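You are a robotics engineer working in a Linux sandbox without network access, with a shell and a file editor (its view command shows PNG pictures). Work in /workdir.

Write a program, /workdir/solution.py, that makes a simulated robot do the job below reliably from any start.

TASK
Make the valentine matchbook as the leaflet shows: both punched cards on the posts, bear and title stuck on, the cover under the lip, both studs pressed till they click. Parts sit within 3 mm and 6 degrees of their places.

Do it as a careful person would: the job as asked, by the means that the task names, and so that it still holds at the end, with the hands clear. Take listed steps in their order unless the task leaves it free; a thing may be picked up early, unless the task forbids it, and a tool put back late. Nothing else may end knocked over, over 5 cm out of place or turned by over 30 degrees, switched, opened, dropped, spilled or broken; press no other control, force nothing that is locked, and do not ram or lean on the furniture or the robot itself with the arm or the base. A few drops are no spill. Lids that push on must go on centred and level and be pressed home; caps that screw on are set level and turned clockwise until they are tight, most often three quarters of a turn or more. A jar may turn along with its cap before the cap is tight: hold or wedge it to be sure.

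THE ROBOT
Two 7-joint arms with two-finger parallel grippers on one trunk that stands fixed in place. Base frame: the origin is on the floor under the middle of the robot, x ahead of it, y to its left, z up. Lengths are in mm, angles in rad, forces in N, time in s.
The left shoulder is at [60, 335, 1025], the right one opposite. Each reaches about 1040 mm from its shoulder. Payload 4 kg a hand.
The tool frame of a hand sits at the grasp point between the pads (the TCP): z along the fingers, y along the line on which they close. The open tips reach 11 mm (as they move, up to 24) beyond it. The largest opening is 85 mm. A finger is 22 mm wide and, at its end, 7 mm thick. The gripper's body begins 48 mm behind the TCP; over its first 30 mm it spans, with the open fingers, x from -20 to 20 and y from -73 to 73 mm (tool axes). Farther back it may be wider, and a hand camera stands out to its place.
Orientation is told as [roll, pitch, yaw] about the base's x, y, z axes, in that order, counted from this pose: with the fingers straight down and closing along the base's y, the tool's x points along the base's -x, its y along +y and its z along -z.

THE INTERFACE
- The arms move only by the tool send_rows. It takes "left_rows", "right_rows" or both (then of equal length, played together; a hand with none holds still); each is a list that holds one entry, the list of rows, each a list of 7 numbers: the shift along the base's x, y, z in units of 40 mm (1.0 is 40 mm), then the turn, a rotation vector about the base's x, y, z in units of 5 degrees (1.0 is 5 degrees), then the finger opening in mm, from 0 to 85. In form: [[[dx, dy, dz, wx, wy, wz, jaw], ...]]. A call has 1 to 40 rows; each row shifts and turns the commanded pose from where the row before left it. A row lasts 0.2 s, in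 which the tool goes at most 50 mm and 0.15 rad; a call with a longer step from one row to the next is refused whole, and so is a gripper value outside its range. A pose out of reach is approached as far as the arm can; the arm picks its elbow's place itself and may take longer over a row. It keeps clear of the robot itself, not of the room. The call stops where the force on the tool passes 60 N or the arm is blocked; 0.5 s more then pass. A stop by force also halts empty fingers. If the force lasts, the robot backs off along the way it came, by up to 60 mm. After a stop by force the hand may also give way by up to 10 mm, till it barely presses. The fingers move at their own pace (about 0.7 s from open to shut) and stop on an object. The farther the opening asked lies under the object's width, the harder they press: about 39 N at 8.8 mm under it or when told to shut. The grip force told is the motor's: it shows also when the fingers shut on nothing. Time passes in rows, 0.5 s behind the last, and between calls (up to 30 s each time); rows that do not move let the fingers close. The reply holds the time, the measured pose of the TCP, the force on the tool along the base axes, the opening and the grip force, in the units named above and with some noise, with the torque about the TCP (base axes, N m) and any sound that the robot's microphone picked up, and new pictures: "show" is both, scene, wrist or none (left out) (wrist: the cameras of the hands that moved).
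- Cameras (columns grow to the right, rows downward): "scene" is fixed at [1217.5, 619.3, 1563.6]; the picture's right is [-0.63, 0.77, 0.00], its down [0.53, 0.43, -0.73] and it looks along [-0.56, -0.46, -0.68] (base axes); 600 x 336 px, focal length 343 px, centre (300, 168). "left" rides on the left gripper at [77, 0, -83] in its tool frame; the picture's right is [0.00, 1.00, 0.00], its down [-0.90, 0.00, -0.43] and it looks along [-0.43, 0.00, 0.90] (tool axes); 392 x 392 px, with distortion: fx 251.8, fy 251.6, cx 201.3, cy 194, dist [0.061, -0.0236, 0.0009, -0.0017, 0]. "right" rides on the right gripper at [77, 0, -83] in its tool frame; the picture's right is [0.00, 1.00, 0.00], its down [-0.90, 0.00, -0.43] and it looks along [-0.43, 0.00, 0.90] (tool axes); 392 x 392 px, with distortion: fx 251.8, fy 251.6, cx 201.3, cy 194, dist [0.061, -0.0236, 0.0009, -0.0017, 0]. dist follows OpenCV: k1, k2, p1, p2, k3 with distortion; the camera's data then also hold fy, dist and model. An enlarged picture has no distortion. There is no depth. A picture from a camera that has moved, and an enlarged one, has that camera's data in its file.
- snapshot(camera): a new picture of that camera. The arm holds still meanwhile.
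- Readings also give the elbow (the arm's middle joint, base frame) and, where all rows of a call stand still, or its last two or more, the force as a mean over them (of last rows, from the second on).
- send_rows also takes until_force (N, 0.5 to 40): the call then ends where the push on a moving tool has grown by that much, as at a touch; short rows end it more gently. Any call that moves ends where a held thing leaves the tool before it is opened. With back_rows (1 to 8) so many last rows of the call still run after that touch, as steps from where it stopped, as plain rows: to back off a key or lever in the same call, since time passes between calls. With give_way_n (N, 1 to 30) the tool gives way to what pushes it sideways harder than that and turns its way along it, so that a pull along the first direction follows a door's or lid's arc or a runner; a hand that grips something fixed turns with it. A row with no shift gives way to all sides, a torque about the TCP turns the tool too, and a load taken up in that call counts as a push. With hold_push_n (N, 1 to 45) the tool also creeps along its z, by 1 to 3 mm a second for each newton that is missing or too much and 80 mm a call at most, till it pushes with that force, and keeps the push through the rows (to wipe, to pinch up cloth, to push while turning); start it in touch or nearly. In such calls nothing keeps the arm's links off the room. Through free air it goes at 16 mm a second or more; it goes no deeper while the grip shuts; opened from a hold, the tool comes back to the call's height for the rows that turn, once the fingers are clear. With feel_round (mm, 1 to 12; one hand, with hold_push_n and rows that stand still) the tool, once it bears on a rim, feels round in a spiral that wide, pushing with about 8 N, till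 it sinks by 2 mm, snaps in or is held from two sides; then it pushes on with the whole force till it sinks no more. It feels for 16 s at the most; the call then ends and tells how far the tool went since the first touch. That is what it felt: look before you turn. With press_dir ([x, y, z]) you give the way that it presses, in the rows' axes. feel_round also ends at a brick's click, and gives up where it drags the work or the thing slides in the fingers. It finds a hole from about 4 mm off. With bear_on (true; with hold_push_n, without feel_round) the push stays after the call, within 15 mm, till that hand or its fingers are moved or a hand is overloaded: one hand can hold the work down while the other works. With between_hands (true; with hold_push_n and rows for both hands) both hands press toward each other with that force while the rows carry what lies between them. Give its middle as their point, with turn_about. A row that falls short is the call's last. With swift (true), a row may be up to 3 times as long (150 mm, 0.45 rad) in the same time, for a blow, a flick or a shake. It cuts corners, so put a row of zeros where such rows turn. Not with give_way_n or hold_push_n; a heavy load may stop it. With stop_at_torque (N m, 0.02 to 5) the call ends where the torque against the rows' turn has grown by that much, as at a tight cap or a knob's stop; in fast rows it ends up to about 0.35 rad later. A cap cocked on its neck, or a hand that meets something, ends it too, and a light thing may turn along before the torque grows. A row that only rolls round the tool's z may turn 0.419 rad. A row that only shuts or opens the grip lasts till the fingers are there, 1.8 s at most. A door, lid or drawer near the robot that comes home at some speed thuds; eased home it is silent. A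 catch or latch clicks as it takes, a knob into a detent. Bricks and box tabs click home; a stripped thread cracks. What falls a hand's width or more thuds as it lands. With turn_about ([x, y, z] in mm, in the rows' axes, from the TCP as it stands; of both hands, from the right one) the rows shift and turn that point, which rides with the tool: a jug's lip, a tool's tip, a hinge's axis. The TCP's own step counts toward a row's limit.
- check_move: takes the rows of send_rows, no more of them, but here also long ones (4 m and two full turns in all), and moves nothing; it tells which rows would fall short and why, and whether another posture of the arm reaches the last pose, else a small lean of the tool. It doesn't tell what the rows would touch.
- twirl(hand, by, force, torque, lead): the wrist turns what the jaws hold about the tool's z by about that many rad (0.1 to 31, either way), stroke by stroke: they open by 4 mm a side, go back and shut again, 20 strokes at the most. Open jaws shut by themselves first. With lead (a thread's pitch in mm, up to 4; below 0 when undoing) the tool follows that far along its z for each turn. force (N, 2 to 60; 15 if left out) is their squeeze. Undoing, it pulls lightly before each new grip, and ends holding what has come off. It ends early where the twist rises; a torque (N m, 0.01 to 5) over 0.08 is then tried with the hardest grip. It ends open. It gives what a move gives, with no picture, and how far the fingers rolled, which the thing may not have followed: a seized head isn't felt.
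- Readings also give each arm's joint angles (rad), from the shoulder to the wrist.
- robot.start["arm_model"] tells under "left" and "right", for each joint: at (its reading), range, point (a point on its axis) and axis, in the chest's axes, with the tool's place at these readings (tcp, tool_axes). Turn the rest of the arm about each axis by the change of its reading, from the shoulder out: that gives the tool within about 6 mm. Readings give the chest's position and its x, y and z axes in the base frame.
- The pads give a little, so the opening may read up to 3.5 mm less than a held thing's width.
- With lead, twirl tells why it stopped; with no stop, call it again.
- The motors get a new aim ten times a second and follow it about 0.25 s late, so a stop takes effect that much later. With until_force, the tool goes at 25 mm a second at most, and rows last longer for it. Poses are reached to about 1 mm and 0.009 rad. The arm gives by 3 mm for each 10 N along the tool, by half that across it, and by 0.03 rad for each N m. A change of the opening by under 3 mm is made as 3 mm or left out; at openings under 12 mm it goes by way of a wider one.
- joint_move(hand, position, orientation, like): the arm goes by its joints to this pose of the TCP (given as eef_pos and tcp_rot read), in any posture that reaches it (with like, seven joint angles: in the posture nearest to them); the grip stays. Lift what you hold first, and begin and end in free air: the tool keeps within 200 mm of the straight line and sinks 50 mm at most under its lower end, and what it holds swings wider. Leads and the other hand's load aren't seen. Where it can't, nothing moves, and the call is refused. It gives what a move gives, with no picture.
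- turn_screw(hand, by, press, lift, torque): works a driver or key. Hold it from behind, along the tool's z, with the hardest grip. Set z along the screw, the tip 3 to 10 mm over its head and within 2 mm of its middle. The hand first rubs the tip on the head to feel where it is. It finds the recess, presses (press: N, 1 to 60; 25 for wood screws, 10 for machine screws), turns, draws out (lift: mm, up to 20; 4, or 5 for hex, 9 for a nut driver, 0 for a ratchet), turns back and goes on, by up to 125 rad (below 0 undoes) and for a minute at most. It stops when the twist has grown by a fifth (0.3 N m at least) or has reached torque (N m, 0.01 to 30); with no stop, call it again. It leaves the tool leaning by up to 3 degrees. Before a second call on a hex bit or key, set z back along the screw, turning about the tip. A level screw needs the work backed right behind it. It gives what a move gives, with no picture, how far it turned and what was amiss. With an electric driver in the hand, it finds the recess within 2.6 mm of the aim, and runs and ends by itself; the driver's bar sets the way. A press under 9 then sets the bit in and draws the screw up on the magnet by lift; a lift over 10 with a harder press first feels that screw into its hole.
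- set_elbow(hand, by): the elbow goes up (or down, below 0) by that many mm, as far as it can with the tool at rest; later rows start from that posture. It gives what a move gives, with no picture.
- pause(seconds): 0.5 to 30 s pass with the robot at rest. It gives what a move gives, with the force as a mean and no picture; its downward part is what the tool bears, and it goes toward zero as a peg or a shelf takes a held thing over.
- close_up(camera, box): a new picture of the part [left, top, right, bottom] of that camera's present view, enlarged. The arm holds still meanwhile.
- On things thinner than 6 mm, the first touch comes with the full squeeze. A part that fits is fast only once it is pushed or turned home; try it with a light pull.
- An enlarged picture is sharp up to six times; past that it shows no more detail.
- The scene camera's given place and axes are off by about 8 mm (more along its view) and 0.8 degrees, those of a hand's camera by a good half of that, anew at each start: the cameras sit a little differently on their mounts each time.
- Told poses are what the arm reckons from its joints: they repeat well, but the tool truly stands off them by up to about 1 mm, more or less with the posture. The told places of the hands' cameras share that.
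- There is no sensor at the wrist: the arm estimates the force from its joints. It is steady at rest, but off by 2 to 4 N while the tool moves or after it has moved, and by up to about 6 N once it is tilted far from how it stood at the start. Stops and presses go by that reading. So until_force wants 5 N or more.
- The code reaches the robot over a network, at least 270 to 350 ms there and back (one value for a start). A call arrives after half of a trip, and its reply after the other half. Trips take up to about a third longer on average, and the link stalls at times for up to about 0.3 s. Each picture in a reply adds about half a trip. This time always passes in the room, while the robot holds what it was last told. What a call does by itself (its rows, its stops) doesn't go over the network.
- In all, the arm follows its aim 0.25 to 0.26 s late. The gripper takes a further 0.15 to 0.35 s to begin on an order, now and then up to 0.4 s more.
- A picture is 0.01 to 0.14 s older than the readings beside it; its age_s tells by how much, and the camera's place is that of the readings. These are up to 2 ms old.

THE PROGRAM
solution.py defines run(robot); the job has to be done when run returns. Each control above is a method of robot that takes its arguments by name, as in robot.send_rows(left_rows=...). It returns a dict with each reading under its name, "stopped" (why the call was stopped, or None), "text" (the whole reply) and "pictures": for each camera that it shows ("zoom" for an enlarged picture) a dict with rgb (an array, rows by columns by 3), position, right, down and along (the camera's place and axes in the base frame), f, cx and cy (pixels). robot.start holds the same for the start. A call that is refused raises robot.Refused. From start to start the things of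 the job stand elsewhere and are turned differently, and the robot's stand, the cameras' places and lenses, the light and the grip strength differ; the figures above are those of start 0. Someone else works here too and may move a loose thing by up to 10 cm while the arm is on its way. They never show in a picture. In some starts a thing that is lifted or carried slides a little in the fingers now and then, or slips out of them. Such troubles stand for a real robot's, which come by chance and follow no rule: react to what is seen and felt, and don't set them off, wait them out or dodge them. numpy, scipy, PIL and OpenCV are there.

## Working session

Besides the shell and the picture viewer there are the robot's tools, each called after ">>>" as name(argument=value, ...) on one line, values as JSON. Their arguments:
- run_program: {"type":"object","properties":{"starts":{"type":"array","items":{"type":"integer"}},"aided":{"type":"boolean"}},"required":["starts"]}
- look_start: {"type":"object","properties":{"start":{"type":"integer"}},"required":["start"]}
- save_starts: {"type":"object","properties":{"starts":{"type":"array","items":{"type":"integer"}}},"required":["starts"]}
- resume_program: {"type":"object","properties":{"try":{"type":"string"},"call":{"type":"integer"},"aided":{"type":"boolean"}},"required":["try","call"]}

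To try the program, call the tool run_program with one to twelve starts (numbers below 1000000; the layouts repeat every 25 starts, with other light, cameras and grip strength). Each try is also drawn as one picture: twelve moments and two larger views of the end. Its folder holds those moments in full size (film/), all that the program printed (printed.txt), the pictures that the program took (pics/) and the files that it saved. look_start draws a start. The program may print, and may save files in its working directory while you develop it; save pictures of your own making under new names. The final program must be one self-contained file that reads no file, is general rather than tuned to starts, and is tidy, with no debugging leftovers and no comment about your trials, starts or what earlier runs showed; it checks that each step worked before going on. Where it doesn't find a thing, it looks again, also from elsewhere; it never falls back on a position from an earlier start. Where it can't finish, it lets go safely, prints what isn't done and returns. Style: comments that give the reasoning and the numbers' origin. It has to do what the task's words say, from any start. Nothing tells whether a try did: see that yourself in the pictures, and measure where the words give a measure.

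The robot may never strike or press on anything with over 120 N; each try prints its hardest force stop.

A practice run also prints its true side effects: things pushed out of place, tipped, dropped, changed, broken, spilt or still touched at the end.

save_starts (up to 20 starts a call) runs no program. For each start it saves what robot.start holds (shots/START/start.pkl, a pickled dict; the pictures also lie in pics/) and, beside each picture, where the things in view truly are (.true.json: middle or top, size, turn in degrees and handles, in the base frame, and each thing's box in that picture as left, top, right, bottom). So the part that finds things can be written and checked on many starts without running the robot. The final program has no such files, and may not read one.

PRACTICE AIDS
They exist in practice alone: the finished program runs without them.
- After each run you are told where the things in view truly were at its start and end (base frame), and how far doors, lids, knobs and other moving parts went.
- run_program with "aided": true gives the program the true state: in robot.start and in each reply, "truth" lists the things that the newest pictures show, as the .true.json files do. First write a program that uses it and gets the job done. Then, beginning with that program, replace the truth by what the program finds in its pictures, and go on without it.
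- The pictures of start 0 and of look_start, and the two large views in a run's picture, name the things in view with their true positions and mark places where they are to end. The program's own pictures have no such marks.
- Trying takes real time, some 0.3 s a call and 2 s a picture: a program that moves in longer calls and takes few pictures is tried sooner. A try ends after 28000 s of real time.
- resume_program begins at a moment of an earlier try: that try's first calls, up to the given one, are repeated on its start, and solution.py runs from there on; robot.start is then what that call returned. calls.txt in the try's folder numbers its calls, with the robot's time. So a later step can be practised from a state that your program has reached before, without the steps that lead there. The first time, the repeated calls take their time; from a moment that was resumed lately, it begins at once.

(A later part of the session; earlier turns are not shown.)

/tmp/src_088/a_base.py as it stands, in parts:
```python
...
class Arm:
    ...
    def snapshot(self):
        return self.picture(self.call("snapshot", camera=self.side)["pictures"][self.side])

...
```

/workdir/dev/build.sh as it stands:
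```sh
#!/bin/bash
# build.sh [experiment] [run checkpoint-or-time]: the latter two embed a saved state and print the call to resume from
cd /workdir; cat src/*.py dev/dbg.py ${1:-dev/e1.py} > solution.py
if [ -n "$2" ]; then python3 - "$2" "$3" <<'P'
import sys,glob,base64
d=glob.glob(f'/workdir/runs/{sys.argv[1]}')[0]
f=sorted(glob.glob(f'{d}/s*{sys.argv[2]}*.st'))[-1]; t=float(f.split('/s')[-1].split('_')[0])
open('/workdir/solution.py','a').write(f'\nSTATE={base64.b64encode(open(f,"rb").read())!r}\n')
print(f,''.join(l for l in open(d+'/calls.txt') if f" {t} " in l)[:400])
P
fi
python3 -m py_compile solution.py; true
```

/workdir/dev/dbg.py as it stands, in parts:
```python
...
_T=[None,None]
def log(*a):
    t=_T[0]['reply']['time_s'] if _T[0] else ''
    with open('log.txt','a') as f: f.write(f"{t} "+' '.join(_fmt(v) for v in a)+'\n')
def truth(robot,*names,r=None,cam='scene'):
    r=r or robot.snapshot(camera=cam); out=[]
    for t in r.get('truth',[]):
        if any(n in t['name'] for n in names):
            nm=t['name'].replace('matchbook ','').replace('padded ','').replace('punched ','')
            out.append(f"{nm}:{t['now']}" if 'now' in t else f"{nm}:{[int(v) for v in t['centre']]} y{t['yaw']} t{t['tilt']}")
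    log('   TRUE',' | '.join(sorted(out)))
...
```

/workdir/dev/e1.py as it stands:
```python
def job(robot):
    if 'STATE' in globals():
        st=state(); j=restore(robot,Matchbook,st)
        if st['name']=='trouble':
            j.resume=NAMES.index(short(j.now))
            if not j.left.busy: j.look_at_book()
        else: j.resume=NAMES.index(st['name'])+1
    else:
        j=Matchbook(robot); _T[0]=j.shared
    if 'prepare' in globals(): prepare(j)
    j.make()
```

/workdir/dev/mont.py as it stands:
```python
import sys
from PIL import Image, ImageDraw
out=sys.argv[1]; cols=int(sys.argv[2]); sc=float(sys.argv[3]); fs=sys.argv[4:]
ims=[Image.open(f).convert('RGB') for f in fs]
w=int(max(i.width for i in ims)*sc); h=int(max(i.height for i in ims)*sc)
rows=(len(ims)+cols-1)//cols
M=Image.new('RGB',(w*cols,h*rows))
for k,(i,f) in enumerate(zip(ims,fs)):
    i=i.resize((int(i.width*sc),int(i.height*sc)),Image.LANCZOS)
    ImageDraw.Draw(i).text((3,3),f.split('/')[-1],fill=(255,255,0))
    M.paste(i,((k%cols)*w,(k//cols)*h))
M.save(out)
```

>>> run_program(starts=[129,130,131,132,133,134,135,136,137,138,139,140], aided=false)

```text
start 129: the program ran to its end; ended at 759 s after 359 calls; force stops 0; side effects: none; picture: runs/088_start129/film.png
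truly, at the start (base frame, mm): blue punched card middle [725.0, 105.0, 771.0], turned 178.0 degrees; pink punched card middle [725.0, -325.0, 771.0], turned -178.0 degrees; padded bear sticker middle [630.0, 88.0, 771.0], turned 180.0 degrees; padded title sticker middle [630.0, -345.0, 771.0], turned 180.0 degrees; red press stud middle [773.0, -144.0, 766.0], turned 110.0 degrees; red press stud middle [587.0, -185.0, 766.0], turned -156.0 degrees; matchbook leaflet middle [682.0, 408.0, 883.0], turned -93.0 degrees; matchbook wrap front cover middle [690.0, -183.0, 768.0], turned to -0.0 degrees (shut 90.0, open 0.0); matchbook wrap spine middle [690.0, -136.0, 768.0], turned to -0.0 degrees (shut 90.0, open 0.0); grey project board middle [685.0, -110.0, 760.0], turned -90.0 degrees; matchbook wrap middle [690.0, -80.0, 768.0], turned 180.0 degrees; matchbook wrap foot fold middle [690.0, -24.0, 768.0], turned to 0.0 degrees (shut 90.0, open 0.0); matchbook wrap lip middle [690.0, -9.0, 768.0], turned to 0.0 degrees (shut 90.0, open 0.0)
truly, at the end (base frame, mm): blue punched card middle [689.0, -79.0, 770.0], turned 180.0 degrees; padded bear sticker middle [689.0, -87.0, 773.0], turned 179.0 degrees; padded title sticker middle [689.0, -115.0, 777.0], turned 180.0 degrees; matchbook leaflet middle [682.0, 408.0, 883.0], turned -93.0 degrees
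truly, parts that move: matchbook wrap front cover turns from 90 (shut) to 0 (open) degrees: -0 at the start, -0.3 to 96.5 on the way, 93.3 at the end; matchbook wrap spine turns from 90 (shut) to 0 (open) degrees: -0 at the start, -1.4 to 119.1 on the way, 86.2 at the end; matchbook wrap foot fold turns from 90 (shut) to 0 (open) degrees: 0 at the start, 0 to 116.6 on the way, 101.5 at the end; matchbook wrap lip turns from 90 (shut) to 0 (open) degrees: 0 at the start, 0 to 88.2 on the way, 76.3 at the end

start 130: the program ran to its end; ended at 798 s after 374 calls; force stops 0; side effects: none; picture: runs/088_start130/film.png
truly, at the start (base frame, mm): blue punched card middle [675.0, 105.0, 771.0], turned 178.0 degrees; pink punched card middle [675.0, -325.0, 771.0], turned -178.0 degrees; padded bear sticker middle [580.0, 88.0, 771.0], turned 180.0 degrees; padded title sticker middle [580.0, -345.0, 771.0], turned 180.0 degrees; red press stud middle [562.0, -80.0, 766.0], turned -27.0 degrees; red press stud middle [588.0, -216.0, 766.0], turned -161.0 degrees; matchbook leaflet middle [636.0, 398.0, 883.0], turned -97.0 degrees; matchbook wrap front cover middle [640.0, -183.0, 768.0], turned to -0.0 degrees (shut 90.0, open 0.0); matchbook wrap spine middle [640.0, -136.0, 768.0], turned to -0.0 degrees (shut 90.0, open 0.0); matchbook wrap lip middle [640.0, -9.0, 768.0], turned to 0.0 degrees (shut 90.0, open 0.0); matchbook wrap foot fold middle [640.0, -24.0, 768.0], turned to 0.0 degrees (shut 90.0, open 0.0); matchbook wrap middle [640.0, -80.0, 768.0], turned 180.0 degrees; grey project board middle [635.0, -110.0, 760.0], turned -90.0 degrees
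truly, at the end (base frame, mm): blue punched card middle [641.0, -75.0, 770.0], turned 179.0 degrees; padded bear sticker middle [641.0, -84.0, 773.0], turned 178.0 degrees; padded title sticker middle [640.0, -112.0, 777.0], turned 179.0 degrees; red press stud middle [659.0, -34.0, 780.0], turned -27.0 degrees; red press stud middle [623.0, -34.0, 780.0], turned 154.0 degrees; matchbook leaflet middle [636.0, 398.0, 883.0], turned -97.0 degrees
truly, parts that move: matchbook wrap front cover turns from 90 (shut) to 0 (open) degrees: -0 at the start, -0 to 96.2 on the way, 92.3 at the end; matchbook wrap spine turns from 90 (shut) to 0 (open) degrees: -0 at the start, -1.8 to 118.8 on the way, 87.2 at the end; matchbook wrap lip turns from 90 (shut) to 0 (open) degrees: 0 at the start, -0.8 to 89.9 on the way, 76.4 at the end; matchbook wrap foot fold turns from 90 (shut) to 0 (open) degrees: 0 at the start, -0.6 to 119.2 on the way, 101.4 at the end

start 131: the program ran to its end; ended at 760 s after 357 calls; force stops 0; side effects: none; picture: runs/088_start131/film.png
truly, at the start (base frame, mm): blue punched card middle [725.0, 155.0, 771.0], turned 178.0 degrees; pink punched card middle [725.0, -275.0, 771.0], turned -178.0 degrees; padded bear sticker middle [630.0, 138.0, 771.0], turned 180.0 degrees; padded title sticker middle [630.0, -295.0, 771.0], turned 180.0 degrees; red press stud middle [754.0, -8.0, 766.0], turned -18.0 degrees; red press stud middle [783.0, -214.0, 766.0], turned 63.0 degrees; matchbook leaflet middle [686.0, 461.0, 883.0], turned -83.0 degrees; matchbook wrap lip middle [690.0, 41.0, 768.0], turned to 0.0 degrees (shut 90.0, open 0.0); matchbook wrap foot fold middle [690.0, 26.0, 768.0], turned to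 0.0 degrees (shut 90.0, open 0.0); matchbook wrap spine middle [690.0, -86.0, 768.0], turned to -0.0 degrees (shut 90.0, open 0.0); matchbook wrap front cover middle [690.0, -133.0, 768.0], turned to -0.0 degrees (shut 90.0, open 0.0); matchbook wrap middle [690.0, -30.0, 768.0], turned 180.0 degrees; grey project board middle [685.0, -60.0, 760.0], turned -90.0 degrees
truly, at the end (base frame, mm): blue punched card middle [691.0, -27.0, 770.0], turned 180.0 degrees; padded bear sticker middle [690.0, -37.0, 773.0], turned 178.0 degrees; padded title sticker middle [691.0, -65.0, 777.0], turned 179.0 degrees; matchbook leaflet middle [686.0, 461.0, 883.0], turned -83.0 degrees
truly, parts that move: matchbook wrap lip turns from 90 (shut) to 0 (open) degrees: 0 at the start, -4.7 to 94.6 on the way, 76.9 at the end; matchbook wrap foot fold turns from 90 (shut) to 0 (open) degrees: 0 at the start, -0.1 to 117.2 on the way, 101 at the end; matchbook wrap spine turns from 90 (shut) to 0 (open) degrees: -0 at the start, -1.2 to 118 on the way, 87.4 at the end; matchbook wrap front cover turns from 90 (shut) to 0 (open) degrees: -0 at the start, -0 to 94.6 on the way, 92.1 at the end

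start 132: the program ran to its end; ended at 763 s after 357 calls; force stops 0; side effects: none; picture: runs/088_start132/film.png
truly, at the start (base frame, mm): blue punched card middle [725.0, 105.0, 771.0], turned 178.0 degrees; pink punched card middle [725.0, -325.0, 771.0], turned -178.0 degrees; padded bear sticker middle [630.0, 89.0, 771.0], turned -180.0 degrees; padded title sticker middle [630.0, -345.0, 771.0], turned -180.0 degrees; red press stud middle [568.0, 30.0, 758.0], turned -79.0 degrees; red press stud middle [609.0, -179.0, 766.0], turned -145.0 degrees; matchbook leaflet middle [668.0, 439.0, 883.0], turned -91.0 degrees; matchbook wrap front cover middle [690.0, -183.0, 768.0], turned to -0.0 degrees (shut 90.0, open 0.0); matchbook wrap lip middle [690.0, -9.0, 768.0], turned to 0.0 degrees (shut 90.0, open 0.0); matchbook wrap spine middle [690.0, -135.0, 768.0], turned to -0.0 degrees (shut 90.0, open 0.0)
truly, at the end (base frame, mm): blue punched card middle [689.0, -76.0, 770.0], turned 179.0 degrees; padded bear sticker middle [690.0, -86.0, 773.0], turned 179.0 degrees; padded title sticker middle [690.0, -112.0, 777.0], turned 179.0 degrees; matchbook leaflet middle [668.0, 439.0, 883.0], turned -91.0 degrees
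truly, parts that move: matchbook wrap front cover turns from 90 (shut) to 0 (open) degrees: -0 at the start, -0 to 95.5 on the way, 90.3 at the end; matchbook wrap lip turns from 90 (shut) to 0 (open) degrees: 0 at the start, -0.5 to 95.5 on the way, 77.1 at the end; matchbook wrap spine turns from 90 (shut) to 0 (open) degrees: -0 at the start, -2.1 to 118.4 on the way, 89.2 at the end; matchbook wrap foot fold turns from 90 (shut) to 0 (open) degrees: 0 at the start, -0.6 to 117 on the way, 100.9 at the end

start 133: the program ran to its end; ended at 841 s after 381 calls; force stops 0; side effects: none; picture: runs/088_start133/film.png
truly, at the start (base frame, mm): blue punched card middle [675.0, 205.0, 771.0], turned 178.0 degrees; pink punched card middle [675.0, -225.0, 771.0], turned -178.0 degrees; padded bear sticker middle [580.0, 188.0, 771.0], turned 180.0 degrees; padded title sticker middle [580.0, -245.0, 771.0], turned 180.0 degrees; red press stud middle [727.0, -226.0, 766.0], turned -27.0 degrees; matchbook wrap front cover middle [640.0, -83.0, 768.0], turned to -0.0 degrees (shut 90.0, open 0.0); matchbook wrap spine middle [640.0, -36.0, 768.0], turned to -0.0 degrees (shut 90.0, open 0.0); matchbook wrap middle [640.0, 20.0, 768.0], turned 180.0 degrees; grey project board middle [635.0, -10.0, 760.0], turned -90.0 degrees; matchbook leaflet middle [643.0, 542.0, 883.0], turned -87.0 degrees; matchbook wrap foot fold middle [640.0, 76.0, 768.0], turned to 0.0 degrees (shut 90.0, open 0.0); matchbook wrap lip middle [640.0, 91.0, 768.0], turned to 0.0 degrees (shut 90.0, open 0.0)
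truly, at the end (base frame, mm): blue punched card middle [644.0, 24.0, 770.0], turned -180.0 degrees; padded bear sticker middle [644.0, 14.0, 773.0], turned 179.0 degrees; padded title sticker middle [645.0, -14.0, 777.0], turned -180.0 degrees; matchbook leaflet middle [643.0, 542.0, 883.0], turned -87.0 degrees
truly, parts that move: matchbook wrap front cover turns from 90 (shut) to 0 (open) degrees: -0 at the start, -0 to 95.5 on the way, 88.2 at the end; matchbook wrap spine turns from 90 (shut) to 0 (open) degrees: -0 at the start, -1.3 to 118.7 on the way, 91.3 at the end; matchbook wrap foot fold turns from 90 (shut) to 0 (open) degrees: 0 at the start, -1 to 117.1 on the way, 101.1 at the end; matchbook wrap lip turns from 90 (shut) to 0 (open) degrees: 0 at the start, -1.3 to 95.2 on the way, 76.9 at the end

start 134: the program ran to its end; ended at 863 s after 398 calls; force stops 0; side effects: none; picture: runs/088_start134/film.png
truly, at the start (base frame, mm): blue punched card middle [725.0, 155.0, 771.0], turned 178.0 degrees; pink punched card middle [725.0, -275.0, 771.0], turned -178.0 degrees; padded bear sticker middle [630.0, 138.0, 771.0], turned 180.0 degrees; padded title sticker middle [630.0, -295.0, 771.0], turned 180.0 degrees; red press stud middle [575.0, -262.0, 758.0], turned 89.0 degrees; red press stud middle [576.0, 52.0, 758.0], turned -87.0 degrees; matchbook wrap lip middle [690.0, 41.0, 768.0], turned to 0.0 degrees (shut 90.0, open 0.0); matchbook wrap foot fold middle [690.0, 26.0, 768.0], turned to 0.0 degrees (shut 90.0, open 0.0); matchbook wrap front cover middle [690.0, -133.0, 768.0], turned to -0.0 degrees (shut 90.0, open 0.0); matchbook wrap middle [690.0, -30.0, 768.0], turned 180.0 degrees;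 matchbook leaflet middle [677.0, 492.0, 883.0], turned -91.0 degrees; matchbook wrap spine middle [690.0, -86.0, 768.0], turned to -0.0 degrees (shut 90.0, open 0.0); grey project board middle [685.0, -60.0, 760.0], turned -90.0 degrees
truly, at the end (base frame, mm): blue punched card middle [693.0, -28.0, 770.0], turned -179.0 degrees; padded bear sticker middle [694.0, -38.0, 773.0], turned -180.0 degrees; padded title sticker middle [691.0, -65.0, 777.0], turned 179.0 degrees; red press stud middle [675.0, 13.0, 780.0], turned 119.0 degrees; matchbook leaflet middle [677.0, 492.0, 883.0], turned -91.0 degrees
truly, parts that move: matchbook wrap lip turns from 90 (shut) to 0 (open) degrees: 0 at the start, 0 to 94.5 on the way, 76.8 at the end; matchbook wrap foot fold turns from 90 (shut) to 0 (open) degrees: 0 at the start, -0.3 to 116.3 on the way, 101.1 at the end; matchbook wrap front cover turns from 90 (shut) to 0 (open) degrees: -0 at the start, -0 to 97.6 on the way, 96 at the end; matchbook wrap spine turns from 90 (shut) to 0 (open) degrees: -0 at the start, -2.1 to 118.9 on the way, 83.5 at the end
trouble: something slipped out of the right hand
trouble: the red thing is not a loose stud

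start 135: the program ran to its end; ended at 838 s after 386 calls; force stops 0; side effects: none; picture: runs/088_start135/film.png
truly, at the start (base frame, mm): blue punched card middle [675.0, 155.0, 771.0], turned 178.0 degrees; pink punched card middle [675.0, -275.0, 771.0], turned -178.0 degrees; padded bear sticker middle [580.0, 138.0, 771.0], turned 180.0 degrees; padded title sticker middle [580.0, -295.0, 771.0], turned 180.0 degrees; red press stud middle [543.0, 54.0, 766.0], turned -96.0 degrees; red press stud middle [613.0, 99.0, 766.0], turned 103.0 degrees; matchbook leaflet middle [643.0, 484.0, 883.0], turned -95.0 degrees; pink library card middle [835.0, 335.0, 750.0], turned -86.0 degrees; cream library card middle [832.0, 415.0, 750.0], turned -93.0 degrees; matchbook wrap spine middle [640.0, -86.0, 768.0], turned to -0.0 degrees (shut 90.0, open 0.0); matchbook wrap front cover middle [640.0, -133.0, 768.0], turned to -0.0 degrees (shut 90.0, open 0.0); blue library card middle [835.0, 495.0, 750.0], turned -88.0 degrees; matchbook wrap lip middle [640.0, 41.0, 768.0], turned to 0.0 degrees (shut 90.0, open 0.0); matchbook wrap middle [640.0, -30.0, 768.0], turned 180.0 degrees; grey project board middle [635.0, -60.0, 760.0], turned -90.0 degrees; matchbook wrap foot fold middle [640.0, 26.0, 768.0], turned to 0.0 degrees (shut 90.0, open 0.0)
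truly, at the end (base frame, mm): blue punched card middle [641.0, -24.0, 770.0], turned 180.0 degrees; padded bear sticker middle [641.0, -33.0, 773.0], turned 179.0 degrees; padded title sticker middle [640.0, -61.0, 777.0], turned 180.0 degrees; red press stud middle [623.0, 17.0, 780.0], turned 102.0 degrees; matchbook leaflet middle [643.0, 484.0, 883.0], turned -95.0 degrees
truly, parts that move: matchbook wrap spine turns from 90 (shut) to 0 (open) degrees: -0 at the start, -1.9 to 119.3 on the way, 87.2 at the end; matchbook wrap front cover turns from 90 (shut) to 0 (open) degrees: -0 at the start, -0.5 to 96.9 on the way, 92.3 at the end; matchbook wrap lip turns from 90 (shut) to 0 (open) degrees: 0 at the start, 0 to 98.1 on the way, 77.8 at the end; matchbook wrap foot fold turns from 90 (shut) to 0 (open) degrees: 0 at the start, 0 to 116 on the way, 100.3 at the end
trouble: no stud is to be seen where one should be

start 136: the program ran to its end; ended at 733 s after 356 calls; force stops 0; side effects: none; picture: runs/088_start136/film.png
truly, at the start (base frame, mm): blue punched card middle [725.0, 105.0, 771.0], turned 178.0 degrees; pink punched card middle [725.0, -325.0, 771.0], turned -178.0 degrees; padded bear sticker middle [630.0, 88.0, 771.0], turned 180.0 degrees; padded title sticker middle [630.0, -345.0, 771.0], turned 180.0 degrees; red press stud middle [769.0, -140.0, 766.0], turned 17.0 degrees; red press stud middle [609.0, -65.0, 766.0], turned -20.0 degrees; matchbook wrap front cover middle [690.0, -183.0, 768.0], turned to -0.0 degrees (shut 90.0, open 0.0); matchbook wrap spine middle [690.0, -136.0, 768.0], turned to -0.0 degrees (shut 90.0, open 0.0); grey project board middle [685.0, -110.0, 760.0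], turned -90.0 degrees; matchbook wrap middle [690.0, -80.0, 768.0], turned 180.0 degrees; matchbook leaflet middle [663.0, 400.0, 883.0], turned -93.0 degrees; matchbook wrap foot fold middle [690.0, -24.0, 768.0], turned to 0.0 degrees (shut 90.0, open 0.0); matchbook wrap lip middle [690.0, -9.0, 768.0], turned to 0.0 degrees (shut 90.0, open 0.0)
truly, at the end (base frame, mm): blue punched card middle [690.0, -78.0, 770.0], turned 179.0 degrees; padded bear sticker middle [688.0, -87.0, 773.0], turned 178.0 degrees; padded title sticker middle [689.0, -115.0, 777.0], turned 179.0 degrees; red press stud middle [672.0, -37.0, 780.0], turned -21.0 degrees; matchbook leaflet middle [663.0, 400.0, 883.0], turned -93.0 degrees
truly, parts that move: matchbook wrap front cover turns from 90 (shut) to 0 (open) degrees: -0 at the start, -1.8 to 95.6 on the way, 90.9 at the end; matchbook wrap spine turns from 90 (shut) to 0 (open) degrees: -0 at the start, -1.6 to 118.4 on the way, 88.6 at the end; matchbook wrap foot fold turns from 90 (shut) to 0 (open) degrees: 0 at the start, -0.7 to 116.7 on the way, 101.3 at the end; matchbook wrap lip turns from 90 (shut) to 0 (open) degrees: 0 at the start, -2.5 to 94.2 on the way, 76.6 at the end

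start 137: the program ran to its end; ended at 774 s after 359 calls; force stops 0; side effects: none; picture: runs/088_start137/film.png
truly, at the start (base frame, mm): blue punched card middle [725.0, 155.0, 771.0], turned 178.0 degrees; pink punched card middle [725.0, -275.0, 771.0], turned -178.0 degrees; padded bear sticker middle [630.0, 138.0, 771.0], turned 180.0 degrees; padded title sticker middle [630.0, -295.0, 771.0], turned 180.0 degrees; red press stud middle [634.0, -9.0, 766.0], turned 163.0 degrees; red press stud middle [758.0, -90.0, 766.0], turned 4.0 degrees; matchbook leaflet middle [675.0, 463.0, 883.0], turned -95.0 degrees; matchbook wrap front cover middle [690.0, -133.0, 768.0], turned to -0.0 degrees (shut 90.0, open 0.0); matchbook wrap spine middle [690.0, -86.0, 768.0], turned to -0.0 degrees (shut 90.0, open 0.0); grey project board middle [685.0, -60.0, 760.0], turned -90.0 degrees; matchbook wrap middle [690.0, -30.0, 768.0], turned 180.0 degrees; matchbook wrap lip middle [690.0, 41.0, 768.0], turned to 0.0 degrees (shut 90.0, open 0.0); matchbook wrap foot fold middle [690.0, 26.0, 768.0], turned to 0.0 degrees (shut 90.0, open 0.0); pink library card middle [885.0, 335.0, 750.0], turned -86.0 degrees; cream library card middle [882.0, 415.0, 750.0], turned -93.0 degrees
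truly, at the end (base frame, mm): blue punched card middle [693.0, -26.0, 770.0], turned 180.0 degrees; padded bear sticker middle [693.0, -35.0, 773.0], turned 180.0 degrees; padded title sticker middle [693.0, -63.0, 777.0], turned -180.0 degrees; red press stud middle [675.0, 15.0, 780.0], turned 163.0 degrees; matchbook leaflet middle [675.0, 463.0, 883.0], turned -95.0 degrees
truly, parts that move: matchbook wrap front cover turns from 90 (shut) to 0 (open) degrees: -0 at the start, -0 to 95.7 on the way, 92 at the end; matchbook wrap spine turns from 90 (shut) to 0 (open) degrees: -0 at the start, -1.3 to 119.1 on the way, 87.5 at the end; matchbook wrap lip turns from 90 (shut) to 0 (open) degrees: 0 at the start, 0 to 94.9 on the way, 76.9 at the end; matchbook wrap foot fold turns from 90 (shut) to 0 (open) degrees: 0 at the start, -0.4 to 115.3 on the way, 101 at the end

start 138: the program ran to its end; ended at 352 s after 143 calls; force stops 0; side effects: mb stud0 on the floor; picture: runs/088_start138/film.png
truly, at the start (base frame, mm): blue punched card middle [675.0, 155.0, 771.0], turned 178.0 degrees; pink punched card middle [675.0, -275.0, 771.0], turned -178.0 degrees; padded bear sticker middle [580.0, 139.0, 771.0], turned -180.0 degrees; padded title sticker middle [580.0, -295.0, 771.0], turned -180.0 degrees; red press stud middle [558.0, 25.0, 766.0], turned 20.0 degrees; red press stud middle [575.0, -80.0, 766.0], turned -115.0 degrees; matchbook leaflet middle [649.0, 505.0, 883.0], turned -91.0 degrees; matchbook wrap spine middle [640.0, -85.0, 768.0], turned to -0.0 degrees (shut 90.0, open 0.0); matchbook wrap front cover middle [640.0, -133.0, 768.0], turned to -0.0 degrees (shut 90.0, open 0.0); matchbook wrap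 middle [640.0, -30.0, 768.0], turned -180.0 degrees; grey project board middle [635.0, -60.0, 760.0], turned -90.0 degrees; matchbook wrap foot fold middle [640.0, 26.0, 768.0], turned to 0.0 degrees (shut 90.0, open 0.0); matchbook wrap lip middle [640.0, 41.0, 768.0], turned to 0.0 degrees (shut 90.0, open 0.0)
truly, at the end (base frame, mm): blue punched card middle [675.0, 155.0, 771.0], turned 178.0 degrees; pink punched card middle [675.0, -275.0, 771.0], turned -178.0 degrees; padded bear sticker middle [580.0, 139.0, 771.0], turned -180.0 degrees; padded title sticker middle [580.0, -295.0, 771.0], turned -180.0 degrees; red press stud middle [264.0, -856.0, 7.0], turned -76.0 degrees; matchbook leaflet middle [649.0, 505.0, 883.0], turned -91.0 degrees
truly, parts that move: matchbook wrap spine turns from 90 (shut) to 0 (open) degrees: -0 at the start, -0 to 0.1 on the way, 0.1 at the end; matchbook wrap front cover turns from 90 (shut) to 0 (open) degrees: -0 at the start, -0 to -0 on the way, -0 at the end; matchbook wrap foot fold turns from 90 (shut) to 0 (open) degrees: 0 at the start, 0 to 0.1 on the way, 0.1 at the end; matchbook wrap lip turns from 90 (shut) to 0 (open) degrees: 0 at the start, 0 to 0 on the way, -0 at the end
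trouble: something slipped out of the right hand
trouble: no stud is to be seen where one should be
trouble: no stud is to be seen where one should be
trouble: no stud is to be seen where one should be
trouble: no stud is to be seen where one should be
stopped: a stud cannot be found or stood up
not done: standing the studs up
not done: threading the blue card
not done: threading the pink card
not done: sticking the bear on
not done: folding cover and lip
not done: pressing the first stud in
not done: pressing the second stud in
not done: sticking the title on

start 139: the program ran to its end; ended at 756 s after 362 calls; force stops 0; side effects: none; picture: runs/088_start139/film.png
truly, at the start (base frame, mm): blue punched card middle [725.0, 55.0, 771.0], turned 178.0 degrees; pink punched card middle [725.0, -375.0, 771.0], turned -178.0 degrees; padded bear sticker middle [630.0, 38.0, 771.0], turned 180.0 degrees; padded title sticker middle [630.0, -395.0, 771.0], turned 180.0 degrees; red press stud middle [797.0, -336.0, 758.0], turned -55.0 degrees; red press stud middle [620.0, -85.0, 766.0], turned 143.0 degrees; matchbook wrap front cover middle [690.0, -233.0, 768.0], turned to -0.0 degrees (shut 90.0, open 0.0); matchbook wrap spine middle [690.0, -186.0, 768.0], turned to -0.0 degrees (shut 90.0, open 0.0); grey project board middle [685.0, -160.0, 760.0], turned -90.0 degrees; matchbook wrap middle [690.0, -130.0, 768.0], turned 180.0 degrees; matchbook wrap lip middle [690.0, -59.0, 768.0], turned to 0.0 degrees (shut 90.0, open 0.0); matchbook wrap foot fold middle [690.0, -74.0, 768.0], turned to 0.0 degrees (shut 90.0, open 0.0); matchbook leaflet middle [686.0, 386.0, 883.0], turned -88.0 degrees
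truly, at the end (base frame, mm): blue punched card middle [694.0, -127.0, 770.0], turned 179.0 degrees; padded bear sticker middle [694.0, -135.0, 773.0], turned 178.0 degrees; padded title sticker middle [694.0, -163.0, 777.0], turned 179.0 degrees; red press stud middle [677.0, -85.0, 780.0], turned 142.0 degrees; matchbook leaflet middle [686.0, 386.0, 883.0], turned -88.0 degrees
truly, parts that move: matchbook wrap front cover turns from 90 (shut) to 0 (open) degrees: -0 at the start, -0 to 95.8 on the way, 91.2 at the end; matchbook wrap spine turns from 90 (shut) to 0 (open) degrees: -0 at the start, -1.5 to 118.9 on the way, 88.3 at the end; matchbook wrap lip turns from 90 (shut) to 0 (open) degrees: 0 at the start, -0.3 to 84.5 on the way, 76.6 at the end; matchbook wrap foot fold turns from 90 (shut) to 0 (open) degrees: 0 at the start, 0 to 121.3 on the way, 101.3 at the end

start 140: the program ran to its end; ended at 794 s after 363 calls; force stops 0; side effects: none; picture: runs/088_start140/film.png
truly, at the start (base frame, mm): blue punched card middle [675.0, 205.0, 771.0], turned 178.0 degrees; pink punched card middle [675.0, -225.0, 771.0], turned -178.0 degrees; padded bear sticker middle [580.0, 189.0, 771.0], turned -180.0 degrees; padded title sticker middle [580.0, -245.0, 771.0], turned -180.0 degrees; red press stud middle [565.0, 82.0, 766.0], turned 157.0 degrees; red press stud middle [663.0, -145.0, 766.0], turned -61.0 degrees; matchbook leaflet middle [639.0, 502.0, 883.0], turned -90.0 degrees; matchbook wrap front cover middle [640.0, -83.0, 768.0], turned to -0.0 degrees (shut 90.0, open 0.0); matchbook wrap spine middle [640.0, -35.0, 768.0], turned to -0.0 degrees (shut 90.0, open 0.0); grey project board middle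 [635.0, -10.0, 760.0], turned -90.0 degrees; matchbook wrap middle [640.0, 20.0, 768.0], turned -180.0 degrees; matchbook wrap foot fold middle [640.0, 76.0, 768.0], turned to 0.0 degrees (shut 90.0, open 0.0); matchbook wrap lip middle [640.0, 91.0, 768.0], turned to 0.0 degrees (shut 90.0, open 0.0)
truly, at the end (base frame, mm): blue punched card middle [641.0, 21.0, 770.0], turned 180.0 degrees; padded bear sticker middle [641.0, 11.0, 773.0], turned 178.0 degrees; padded title sticker middle [642.0, -16.0, 777.0], turned 180.0 degrees; matchbook leaflet middle [639.0, 502.0, 883.0], turned -90.0 degrees
truly, parts that move: matchbook wrap front cover turns from 90 (shut) to 0 (open) degrees: -0 at the start, -2.9 to 98.1 on the way, 95.9 at the end; matchbook wrap spine turns from 90 (shut) to 0 (open) degrees: -0 at the start, -1.6 to 119.7 on the way, 83.6 at the end; matchbook wrap foot fold turns from 90 (shut) to 0 (open) degrees: 0 at the start, 0 to 116.4 on the way, 101.4 at the end; matchbook wrap lip turns from 90 (shut) to 0 (open) degrees: 0 at the start, 0 to 91.3 on the way, 76.5 at the end
```

```bash
cd /workdir; d=runs/088_start138; awk '$2>120 && $2<260 {printf "%s:%s:%s ", $1,$2,$4}' $d/calls.txt; echo; ls $d/pics/*.png | xargs -n1 basename | tr '\n' ' '; python3 dev/mont.py /tmp/m.png 6 0.66 $(ls $d/pics/*.png | sed -n '17,40p')
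```

```text
48:121.2:send_rows 49:121.6:snapshot 50:125.0:send_rows 51:125.4:snapshot 52:130.9:send_rows 53:131.3:close_up 54:135.5:send_rows 55:139.7:send_rows 56:140.1:close_up 57:143.9:send_rows 58:144.3:close_up 59:146.0:send_rows 60:147.7:send_rows 61:149.1:send_rows 62:151.7:send_rows 63:153.1:send_rows 64:157.2:send_rows 65:158.4:send_rows 66:159.9:send_rows 67:160.2:close_up 68:162.1:send_rows 69:163.8:send_rows 70:165.1:send_rows 71:166.3:send_rows 72:168.2:send_rows 73:170.0:send_rows 74:171.9:send_rows 75:173.4:send_rows 76:175.7:send_rows 77:177.5:send_rows 78:181.4:send_rows 79:181.7:close_up 80:185.9:send_rows 81:190.3:send_rows 82:190.7:close_up 83:195.8:send_rows 84:199.3:send_rows 85:199.7:snapshot 86:203.1:send_rows 87:203.5:snapshot 88:208.7:send_rows 89:209.1:close_up 90:213.5:send_rows 91:213.8:close_up 92:217.5:send_rows 93:217.9:close_up 94:219.7:send_rows 95:221.3:send_rows 96:222.8:send_rows 97:225.0:send_rows 98:226.5:send_rows 99:232.8:send_rows 100:235.1:send_rows 101:239.8:send_rows 102:240.1:snapshot 103:243.4:send_rows 104:243.8:snapshot 105:252.1:send_rows 106:252.5:close_up 107:255.1:send_rows 
000_left.png 000_right.png 000_scene.png 008_right.png 010_zoom.png 013_zoom.png 015_zoom.png 018_zoom.png 033_zoom.png 036_zoom.png 038_zoom.png 041_zoom.png 054_zoom.png 057_zoom.png 059_zoom.png 062_zoom.png 064_right.png 067_right.png 069_zoom.png 073_zoom.png 076_zoom.png 087_zoom.png 101_zoom.png 104_zoom.png 108_right.png 110_right.png 113_zoom.png 115_zoom.png 117_zoom.png 128_right.png 130_right.png 133_zoom.png 137_right.png 140_right.png 142_zoom.png 146_right.png 148_right.png 150_right.png 152_right.png 155_zoom.png 158_right.png 160_right.png 163_zoom.png 166_right.png 168_right.png 171_right.png 173_right.png 
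```

View /tmp/m.png

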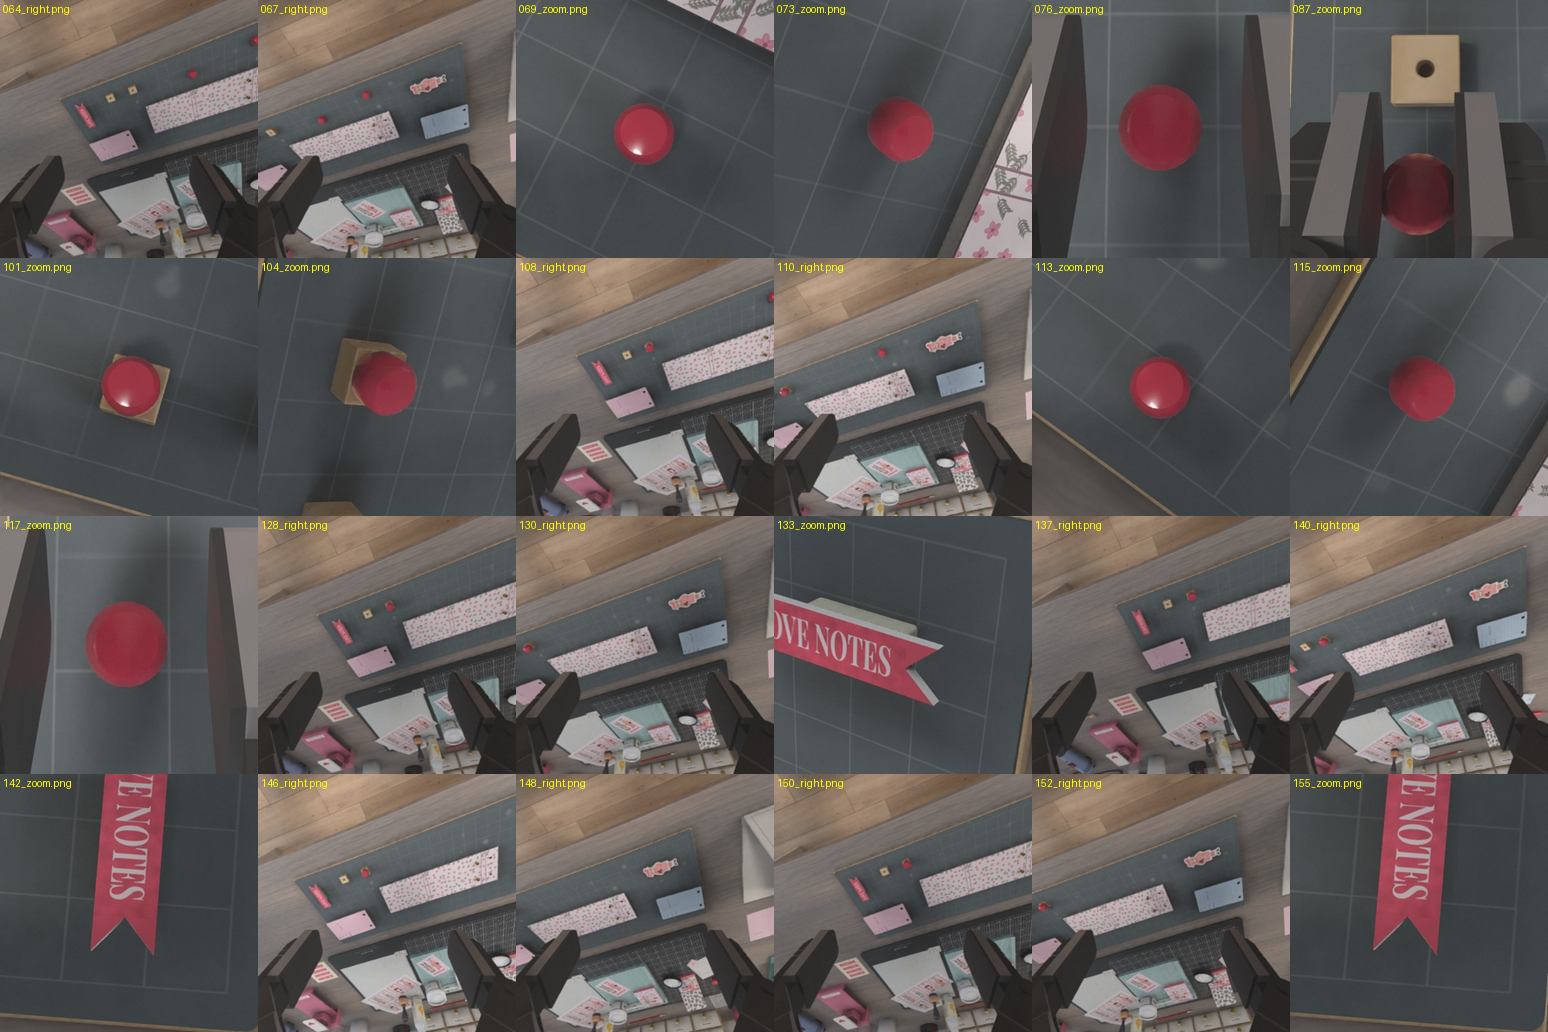

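```bash
cd /workdir; cat > dev/e10.py <<'P'
VERBOSE=False
def job(robot):
    _T[0]={'reply':robot.start}
    log(robot.start['text'][:900])
    for k in range(8):
        r=robot.snapshot(camera='right'); log(r['time_s']); truth(robot,'stud',r=r); truth(robot,'stud')
P
dev/build.sh dev/e10.py; grep -h -B3 -A2 "slipped" runs/0[5-8]*/log.txt | grep -E "left the tool|stud" | cut -c1-250 | tail -40
```

```text
217.1    TRUE red press stud:[564, -190, 770] y-96.0 t0 | red press stud:[576, 0, 766] y100.0 t180
654.9 see stud [-0.04, 0.67, 0.0] [0.0, -0.0, 0.0] 0.06
666.0    REPLY right stopped in row 5 (right hand): the held thing left the tool; the commanded pose is now the measured one q [-32.0, 58.0, -44.0, 89.0, 1.0, 45.0, 94.0] tool [576.7, -214.9, 817.6]
666.0    TRUE red press stud:[565, -189, 770] y-96.0 t0 | red press stud:[568, -211, 766] y112.0 t180
670.3 see stud [0.2, 0.61, 0.0] [0.0, -0.0, -0.0] 0.05
377.3    REPLY left stopped in row 3 (left hand): the held thing left the tool; the commanded pose is now the measured one q [25.0, 68.0, 3.0, 37.0, -17.0, 70.0, -110.0] tool [689.3, -36.73, 803.59]
436.1    REPLY right stopped in row 7 (right hand): the held thing left the tool; the commanded pose is now the measured one q [-4.0, 75.0, -56.0, 66.0, 15.0, 38.0, 67.0] tool [639.3, 86.3, 804.9]
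950.0    REPLY right stopped in row 4 (right hand): the held thing left the tool; the commanded pose is now the measured one q [30.0, 51.0, 39.0, 90.0, 142.0, -53.0, 22.0] tool [579.1, -256.3, 783.7]
1094.3    REPLY right stopped in row 4 (right hand): the held thing left the tool; the commanded pose is now the measured one q [30.0, 44.0, 40.0, 101.0, 143.0, -49.0, 28.0] tool [531.9, -292.6, 807.2]
991.4    REPLY right stopped in row 4 (right hand): the held thing left the tool; the commanded pose is now the measured one q [30.0, 44.0, 40.0, 101.0, 143.0, -49.0, 28.0] tool [530.8, -293.7, 806.1]
1141.5    REPLY right stopped in row 3 (right hand): the held thing left the tool; the commanded pose is now the measured one q [-7.0, 69.0, -53.0, 60.0, 51.0, 72.0, 142.0] tool [678.9, -194.2, 784.4]
614.9    REPLY right stopped in row 6 (right hand): the held thing left the tool; the commanded pose is now the measured one q [-0.0, 69.0, -56.0, 48.0, 39.0, 72.0, 54.0] tool [691.3, -59.2, 837.9]
1497.9    REPLY right stopped in row 3 (right hand): the held thing left the tool; the commanded pose is now the measured one q [-4.0, 63.0, -34.0, 60.0, 33.0, 65.0, 61.0] tool [684.9, -227.0, 780.6]
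1535.7    REPLY right stopped in row 5 (right hand): the held thing left the tool; the commanded pose is now the measured one q [-4.0, 62.0, -32.0, 61.0, 31.0, 64.0, 61.0] tool [683.2, -226.2, 780.5]
1572.7    REPLY right stopped in row 5 (right hand): the held thing left the tool; the commanded pose is now the measured one q [-2.0, 63.0, -29.0, 59.0, 28.0, 65.0, 63.0] tool [689.8, -226.1, 777.8]
185.0 see stud [0.02, 0.68, -0.0] [-0.0, -0.0, 0.0] 0.23
193.6    REPLY right stopped in row 3 (right hand): the held thing left the tool; the commanded pose is now the measured one q [-51.0, 75.0, -73.0, 103.0, 46.0, 47.0, 60.0] tool [505.7, -244.6, 789.0]
193.6    TRUE red press stud:[517, -219, 758] y140.0 t180 | red press stud:[585, -190, 765] y88.0 t90
1295.3    REPLY right stopped in row 9 (right hand): the held thing left the tool; the commanded pose is now the measured one q [-25.0, 85.0, -77.0, 62.0, 38.0, 59.0, 69.0] tool [691.8, -118.9, 806.7]
308.8    REPLY left stopped in row 2 (left hand): the held thing left the tool; the commanded pose is now the measured one q [31.0, 71.0, -14.0, 31.0, 9.0, 77.0, -127.0] tool [639.05, -86.75, 797.36]
341.1 see stud [-0.61, -0.78, -0.0] [0.0, -0.0, -0.0] 0.92
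356.0    REPLY right stopped in row 28 (right hand): the held thing left the tool; the commanded pose is now the measured one q [27.0, 70.0, -40.0, 49.0, 54.0, 95.0, 30.0] tool [570.4, -47.1, 797.4]
356.0    TRUE red press stud:[562, -141, 775] y40.0 t0 | red press stud:[582, -62, 766] y-93.0 t180
487.7 see stud [-2.03, 1.92, 0.0] [-0.0, -0.0, -0.0] 0.07
496.3    REPLY right stopped in row 2 (right hand): the held thing left the tool; the commanded pose is now the measured one q [-10.0, 48.0, -10.0, 96.0, 138.0, -47.0, -55.0] tool [558.4, -181.4, 809.0]
496.3    TRUE red press stud:[403, -327, 337] y-177.0 t126 | red press stud:[562, -141, 775] y40.0 t0
212.4 see stud [0.32, 0.28, 0.0] [-0.0, 0.0, 0.0] 0.11
223.6    REPLY right stopped in row 8 (right hand): the held thing left the tool; the commanded pose is now the measured one q [-23.0, 49.0, -21.0, 97.0, 152.0, -33.0, -79.0] tool [600.2, -264.7, 798.3]
223.6    TRUE red press stud:[596, -239, 766] y-148.0 t180 | red press stud:[615, -190, 770] y-12.0 t0
141.4 see stud [-0.24, 0.74, 0.0] [0.0, -0.0, 0.0] 0.03
153.1    REPLY right stopped in row 10 (right hand): the held thing left the tool; the commanded pose is now the measured one q [-24.0, 74.0, -67.0, 79.0, 38.0, 48.0, 58.0] tool [626.2, -98.7, 799.9]
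153.1    TRUE red press stud:[635, -85, 766] y-149.0 t180 | red press stud:[758, -90, 766] y4.0 t0
304.8    REPLY left stopped in row 6 (left hand): the held thing left the tool; the commanded pose is now the measured one q [21.0, 60.0, -14.0, 49.0, 10.0, 70.0, -120.0] tool [652.73, 24.12, 828.15]
614.5 see stud [0.63, 0.36, 0.0] [-0.0, -0.0, 0.0] 0.04
627.9    REPLY right stopped in row 14 (right hand): the held thing left the tool; the commanded pose is now the measured one q [-18.0, 70.0, -55.0, 70.0, 19.0, 50.0, 72.0] tool [656.3, -91.3, 806.0]
627.9    TRUE red press stud:[616, -140, 770] y-166.0 t0 | red press stud:[634, -86, 765] y-31.0 t90
153.2 see stud [0.53, 0.21, 0.0] [-0.0, -0.0, -0.0] 0.11
165.2    REPLY right stopped in row 11 (right hand): the held thing left the tool; the commanded pose is now the measured one q [-30.0, 53.0, -59.0, 125.0, 101.0, 24.0, -52.0] tool [492.1, -164.7, 801.2]
165.2    TRUE red press stud:[512, -140, 766] y6.0 t180 | red press stud:[562, -198, 766] y-81.0 t0
747.5    REPLY right stopped in row 7 (right hand): the held thing left the tool; the commanded pose is now the measured one q [-30.0, 70.0, -51.0, 76.0, 2.0, 49.0, 93.0] tool [633.7, -175.7, 805.2]
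```

>>> resume_program(try="runs/088_start138", call=99, aided=true)

```text
start 138: the program ran to its end; ended at 233 s after 1 calls; force stops 0; side effects: mb stud0 on the floor; picture: runs/089_start138/film.png
truly, at the start (base frame, mm): blue punched card middle [675.0, 155.0, 771.0], turned 178.0 degrees; pink punched card middle [675.0, -275.0, 771.0], turned -178.0 degrees; padded bear sticker middle [580.0, 139.0, 771.0], turned -180.0 degrees; padded title sticker middle [580.0, -295.0, 771.0], turned -180.0 degrees; red press stud middle [558.0, 25.0, 766.0], turned 20.0 degrees; red press stud middle [575.0, -80.0, 766.0], turned -115.0 degrees; matchbook leaflet middle [649.0, 505.0, 883.0], turned -91.0 degrees; matchbook wrap spine middle [640.0, -85.0, 768.0], turned to -0.0 degrees (shut 90.0, open 0.0); matchbook wrap front cover middle [640.0, -133.0, 768.0], turned to -0.0 degrees (shut 90.0, open 0.0); matchbook wrap middle [640.0, -30.0, 768.0], turned -180.0 degrees; grey project board middle [635.0, -60.0, 760.0], turned -90.0 degrees; matchbook wrap foot fold middle [640.0, 26.0, 768.0], turned to 0.0 degrees (shut 90.0, open 0.0); matchbook wrap lip middle [640.0, 41.0, 768.0], turned to 0.0 degrees (shut 90.0, open 0.0)
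truly, at the end (base frame, mm): blue punched card middle [675.0, 155.0, 771.0], turned 178.0 degrees; pink punched card middle [675.0, -275.0, 771.0], turned -178.0 degrees; padded bear sticker middle [580.0, 139.0, 771.0], turned -180.0 degrees; padded title sticker middle [580.0, -295.0, 771.0], turned -180.0 degrees; red press stud middle [211.0, -543.0, 28.0], turned -85.0 degrees; red press stud middle [565.0, -189.0, 770.0], turned -116.0 degrees; matchbook wrap front cover middle [641.0, -133.0, 769.0], turned to -0.0 degrees (shut 90.0, open 0.0); matchbook wrap spine middle [641.0, -86.0, 769.0], turned to 0.1 degrees (shut 90.0, open 0.0); grey project board middle [635.0, -60.0, 760.0], turned -90.0 degrees; matchbook wrap middle [641.0, -30.0, 768.0], turned -180.0 degrees; matchbook wrap foot fold middle [641.0, 26.0, 769.0], turned to 0.1 degrees (shut 90.0, open 0.0); matchbook wrap lip middle [641.0, 41.0, 769.0], turned to -0.0 degrees (shut 90.0, open 0.0); matchbook leaflet middle [649.0, 505.0, 883.0], turned -91.0 degrees; sticker backing middle [825.0, -455.0, 750.0], turned -90.0 degrees; decorated library card middle [918.0, -128.0, 765.0], turned -68.0 degrees; black craft mat middle [949.0, -100.0, 753.0], turned -90.0 degrees
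truly, parts that move: matchbook wrap spine turns from 90 (shut) to 0 (open) degrees: -0 at the start, -0 to 0.1 on the way, 0.1 at the end; matchbook wrap front cover turns from 90 (shut) to 0 (open) degrees: -0 at the start, -0 to -0 on the way, -0 at the end; matchbook wrap foot fold turns from 90 (shut) to 0 (open) degrees: 0 at the start, 0 to 0.1 on the way, 0.1 at the end; matchbook wrap lip turns from 90 (shut) to 0 (open) degrees: 0 at the start, 0 to 0 on the way, -0 at the end
```

```bash
cd /workdir; cut -c1-230 runs/089_start138/log.txt; cat dev/drop.py dev/e4.py
```

```text
232.8 time_s: 232.8
left_eef_pos: [480.6, 419.4, 1100.0]
left_tcp_rot: [-0.002, 0.0, 1.569]
left_ft_force: [0.6, -0.5, -0.5]
left_moment: [0.15, 0.07, -0.04]
left_grip_width: 0.0
left_grasp_force: 27.2
left_joint angles: [-0.939, 0.56, -1.307, 1.328, 0.541, 1.639, 1.29]
left_elbow: [180.9, 511.9, 1385.0]
right_eef_pos: [562.9, -233.1, 819.1]
right_tcp_rot: [0.002, 0.632, -1.572]
right_ft_force: [-0.4, 0.2, 0.5]
right_moment: [-0.14, 0.03, 0.09]
right_grip_width: 0.0
right_grasp_force: 24.5
right_joint angles: [-0.784, 1.279, -1.281, 1.6, 0.693, 0.916, 1.11]
right_elbow: [337.2, -620.0, 1152.1]
right joints allow a turn about the tool's z of: [5.411, -2.269]
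chest position: [-0.0, 0.0, 1024.8]
chest axes: [[1.0, 0.0001, 0.0], [-0.0001, 1.0, 0.0], [0.0, 0.0, 1.0]]
heard: thud
stopped in row 28 (right hand): the held thing left the tool; the commanded pose is now the measured one
232.8 CRASH run:1952>job:1965 KeyError('time_s')
import random
DROPS={}; J=[None]
_go=Arm.go
def _g(arm,*poses,speed=35.0,jaw=None):
    name=short(getattr(J[0],'now','')) if J[0] else None
    if arm.source is not None and DROPS.get(name) and speed in(35,12):
        f=DROPS[name].pop(0); arm.aim=arm.tool; rows=[r for p in poses for r in arm.rows_to(p,20)]
        d=np.cumsum([np.hypot(r[0],r[1]) for r in rows]); n=int(np.searchsorted(d,d[-1]*f))+1
        arm.jaw=min(85,arm.reading('grip_width')+12); rows=rows[:n]; rows[-1][6]=arm.jaw
        try: arm.send(rows,rest=3)
        except Slip: pass
        arm.source=None; arm.aim=arm.tool
        raise Slip(f'forced drop {name} {f:.2f}')
    _go(arm,*poses,speed=speed,jaw=jaw)
Arm.go=_g
import random
DROPS={}; J=[None]
_go=Arm.go
def _g(arm,*poses,speed=35.0,jaw=None):
    name=short(getattr(J[0],'now','')) if J[0] else None
    if arm.source is not None and DROPS.get(name) and speed in(35,12):
        f=DROPS[name].pop(0); arm.aim=arm.tool; rows=[r for p in poses for r in arm.rows_to(p,20)]
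        d=np.cumsum([np.hypot(r[0],r[1]) for r in rows]); n=int(np.searchsorted(d,d[-1]*f))+1
        arm.jaw=min(85,arm.reading('grip_width')+12); rows=rows[:n]; rows[-1][6]=arm.jaw
        try: arm.send(rows,rest=3)
        except Slip: pass
        arm.source=None; arm.aim=arm.tool
        raise Slip(f'forced drop {name} {f:.2f}')
    _go(arm,*poses,speed=speed,jaw=jaw)
Arm.go=_g
def prepare(j):
    J[0]=j; rnd=random.Random(int(abs(j.right.tool.origin[0])*100)); u=rnd.uniform
    DROPS.update({'parked':[u(.3,1)],'stud1':[u(.1,1)],'stud2':[u(.4,1)],'title':[u(0,1),u(.3,1)]})
    DROPS[rnd.choice(['blue','pink','pink','bear','bear'])]=[u(.2,1)]
def job(robot):
    if 'STATE' in globals():
        st=state(); j=restore(robot,Matchbook,st)
        if st['name']=='trouble':
            j.resume=NAMES.index(short(j.now))
            if not j.left.busy: j.look_at_book()
        else: j.resume=NAMES.index(st['name'])+1
    else:
        j=Matchbook(robot); _T[0]=j.shared
    if 'prepare' in globals(): prepare(j)
    j.make()
```

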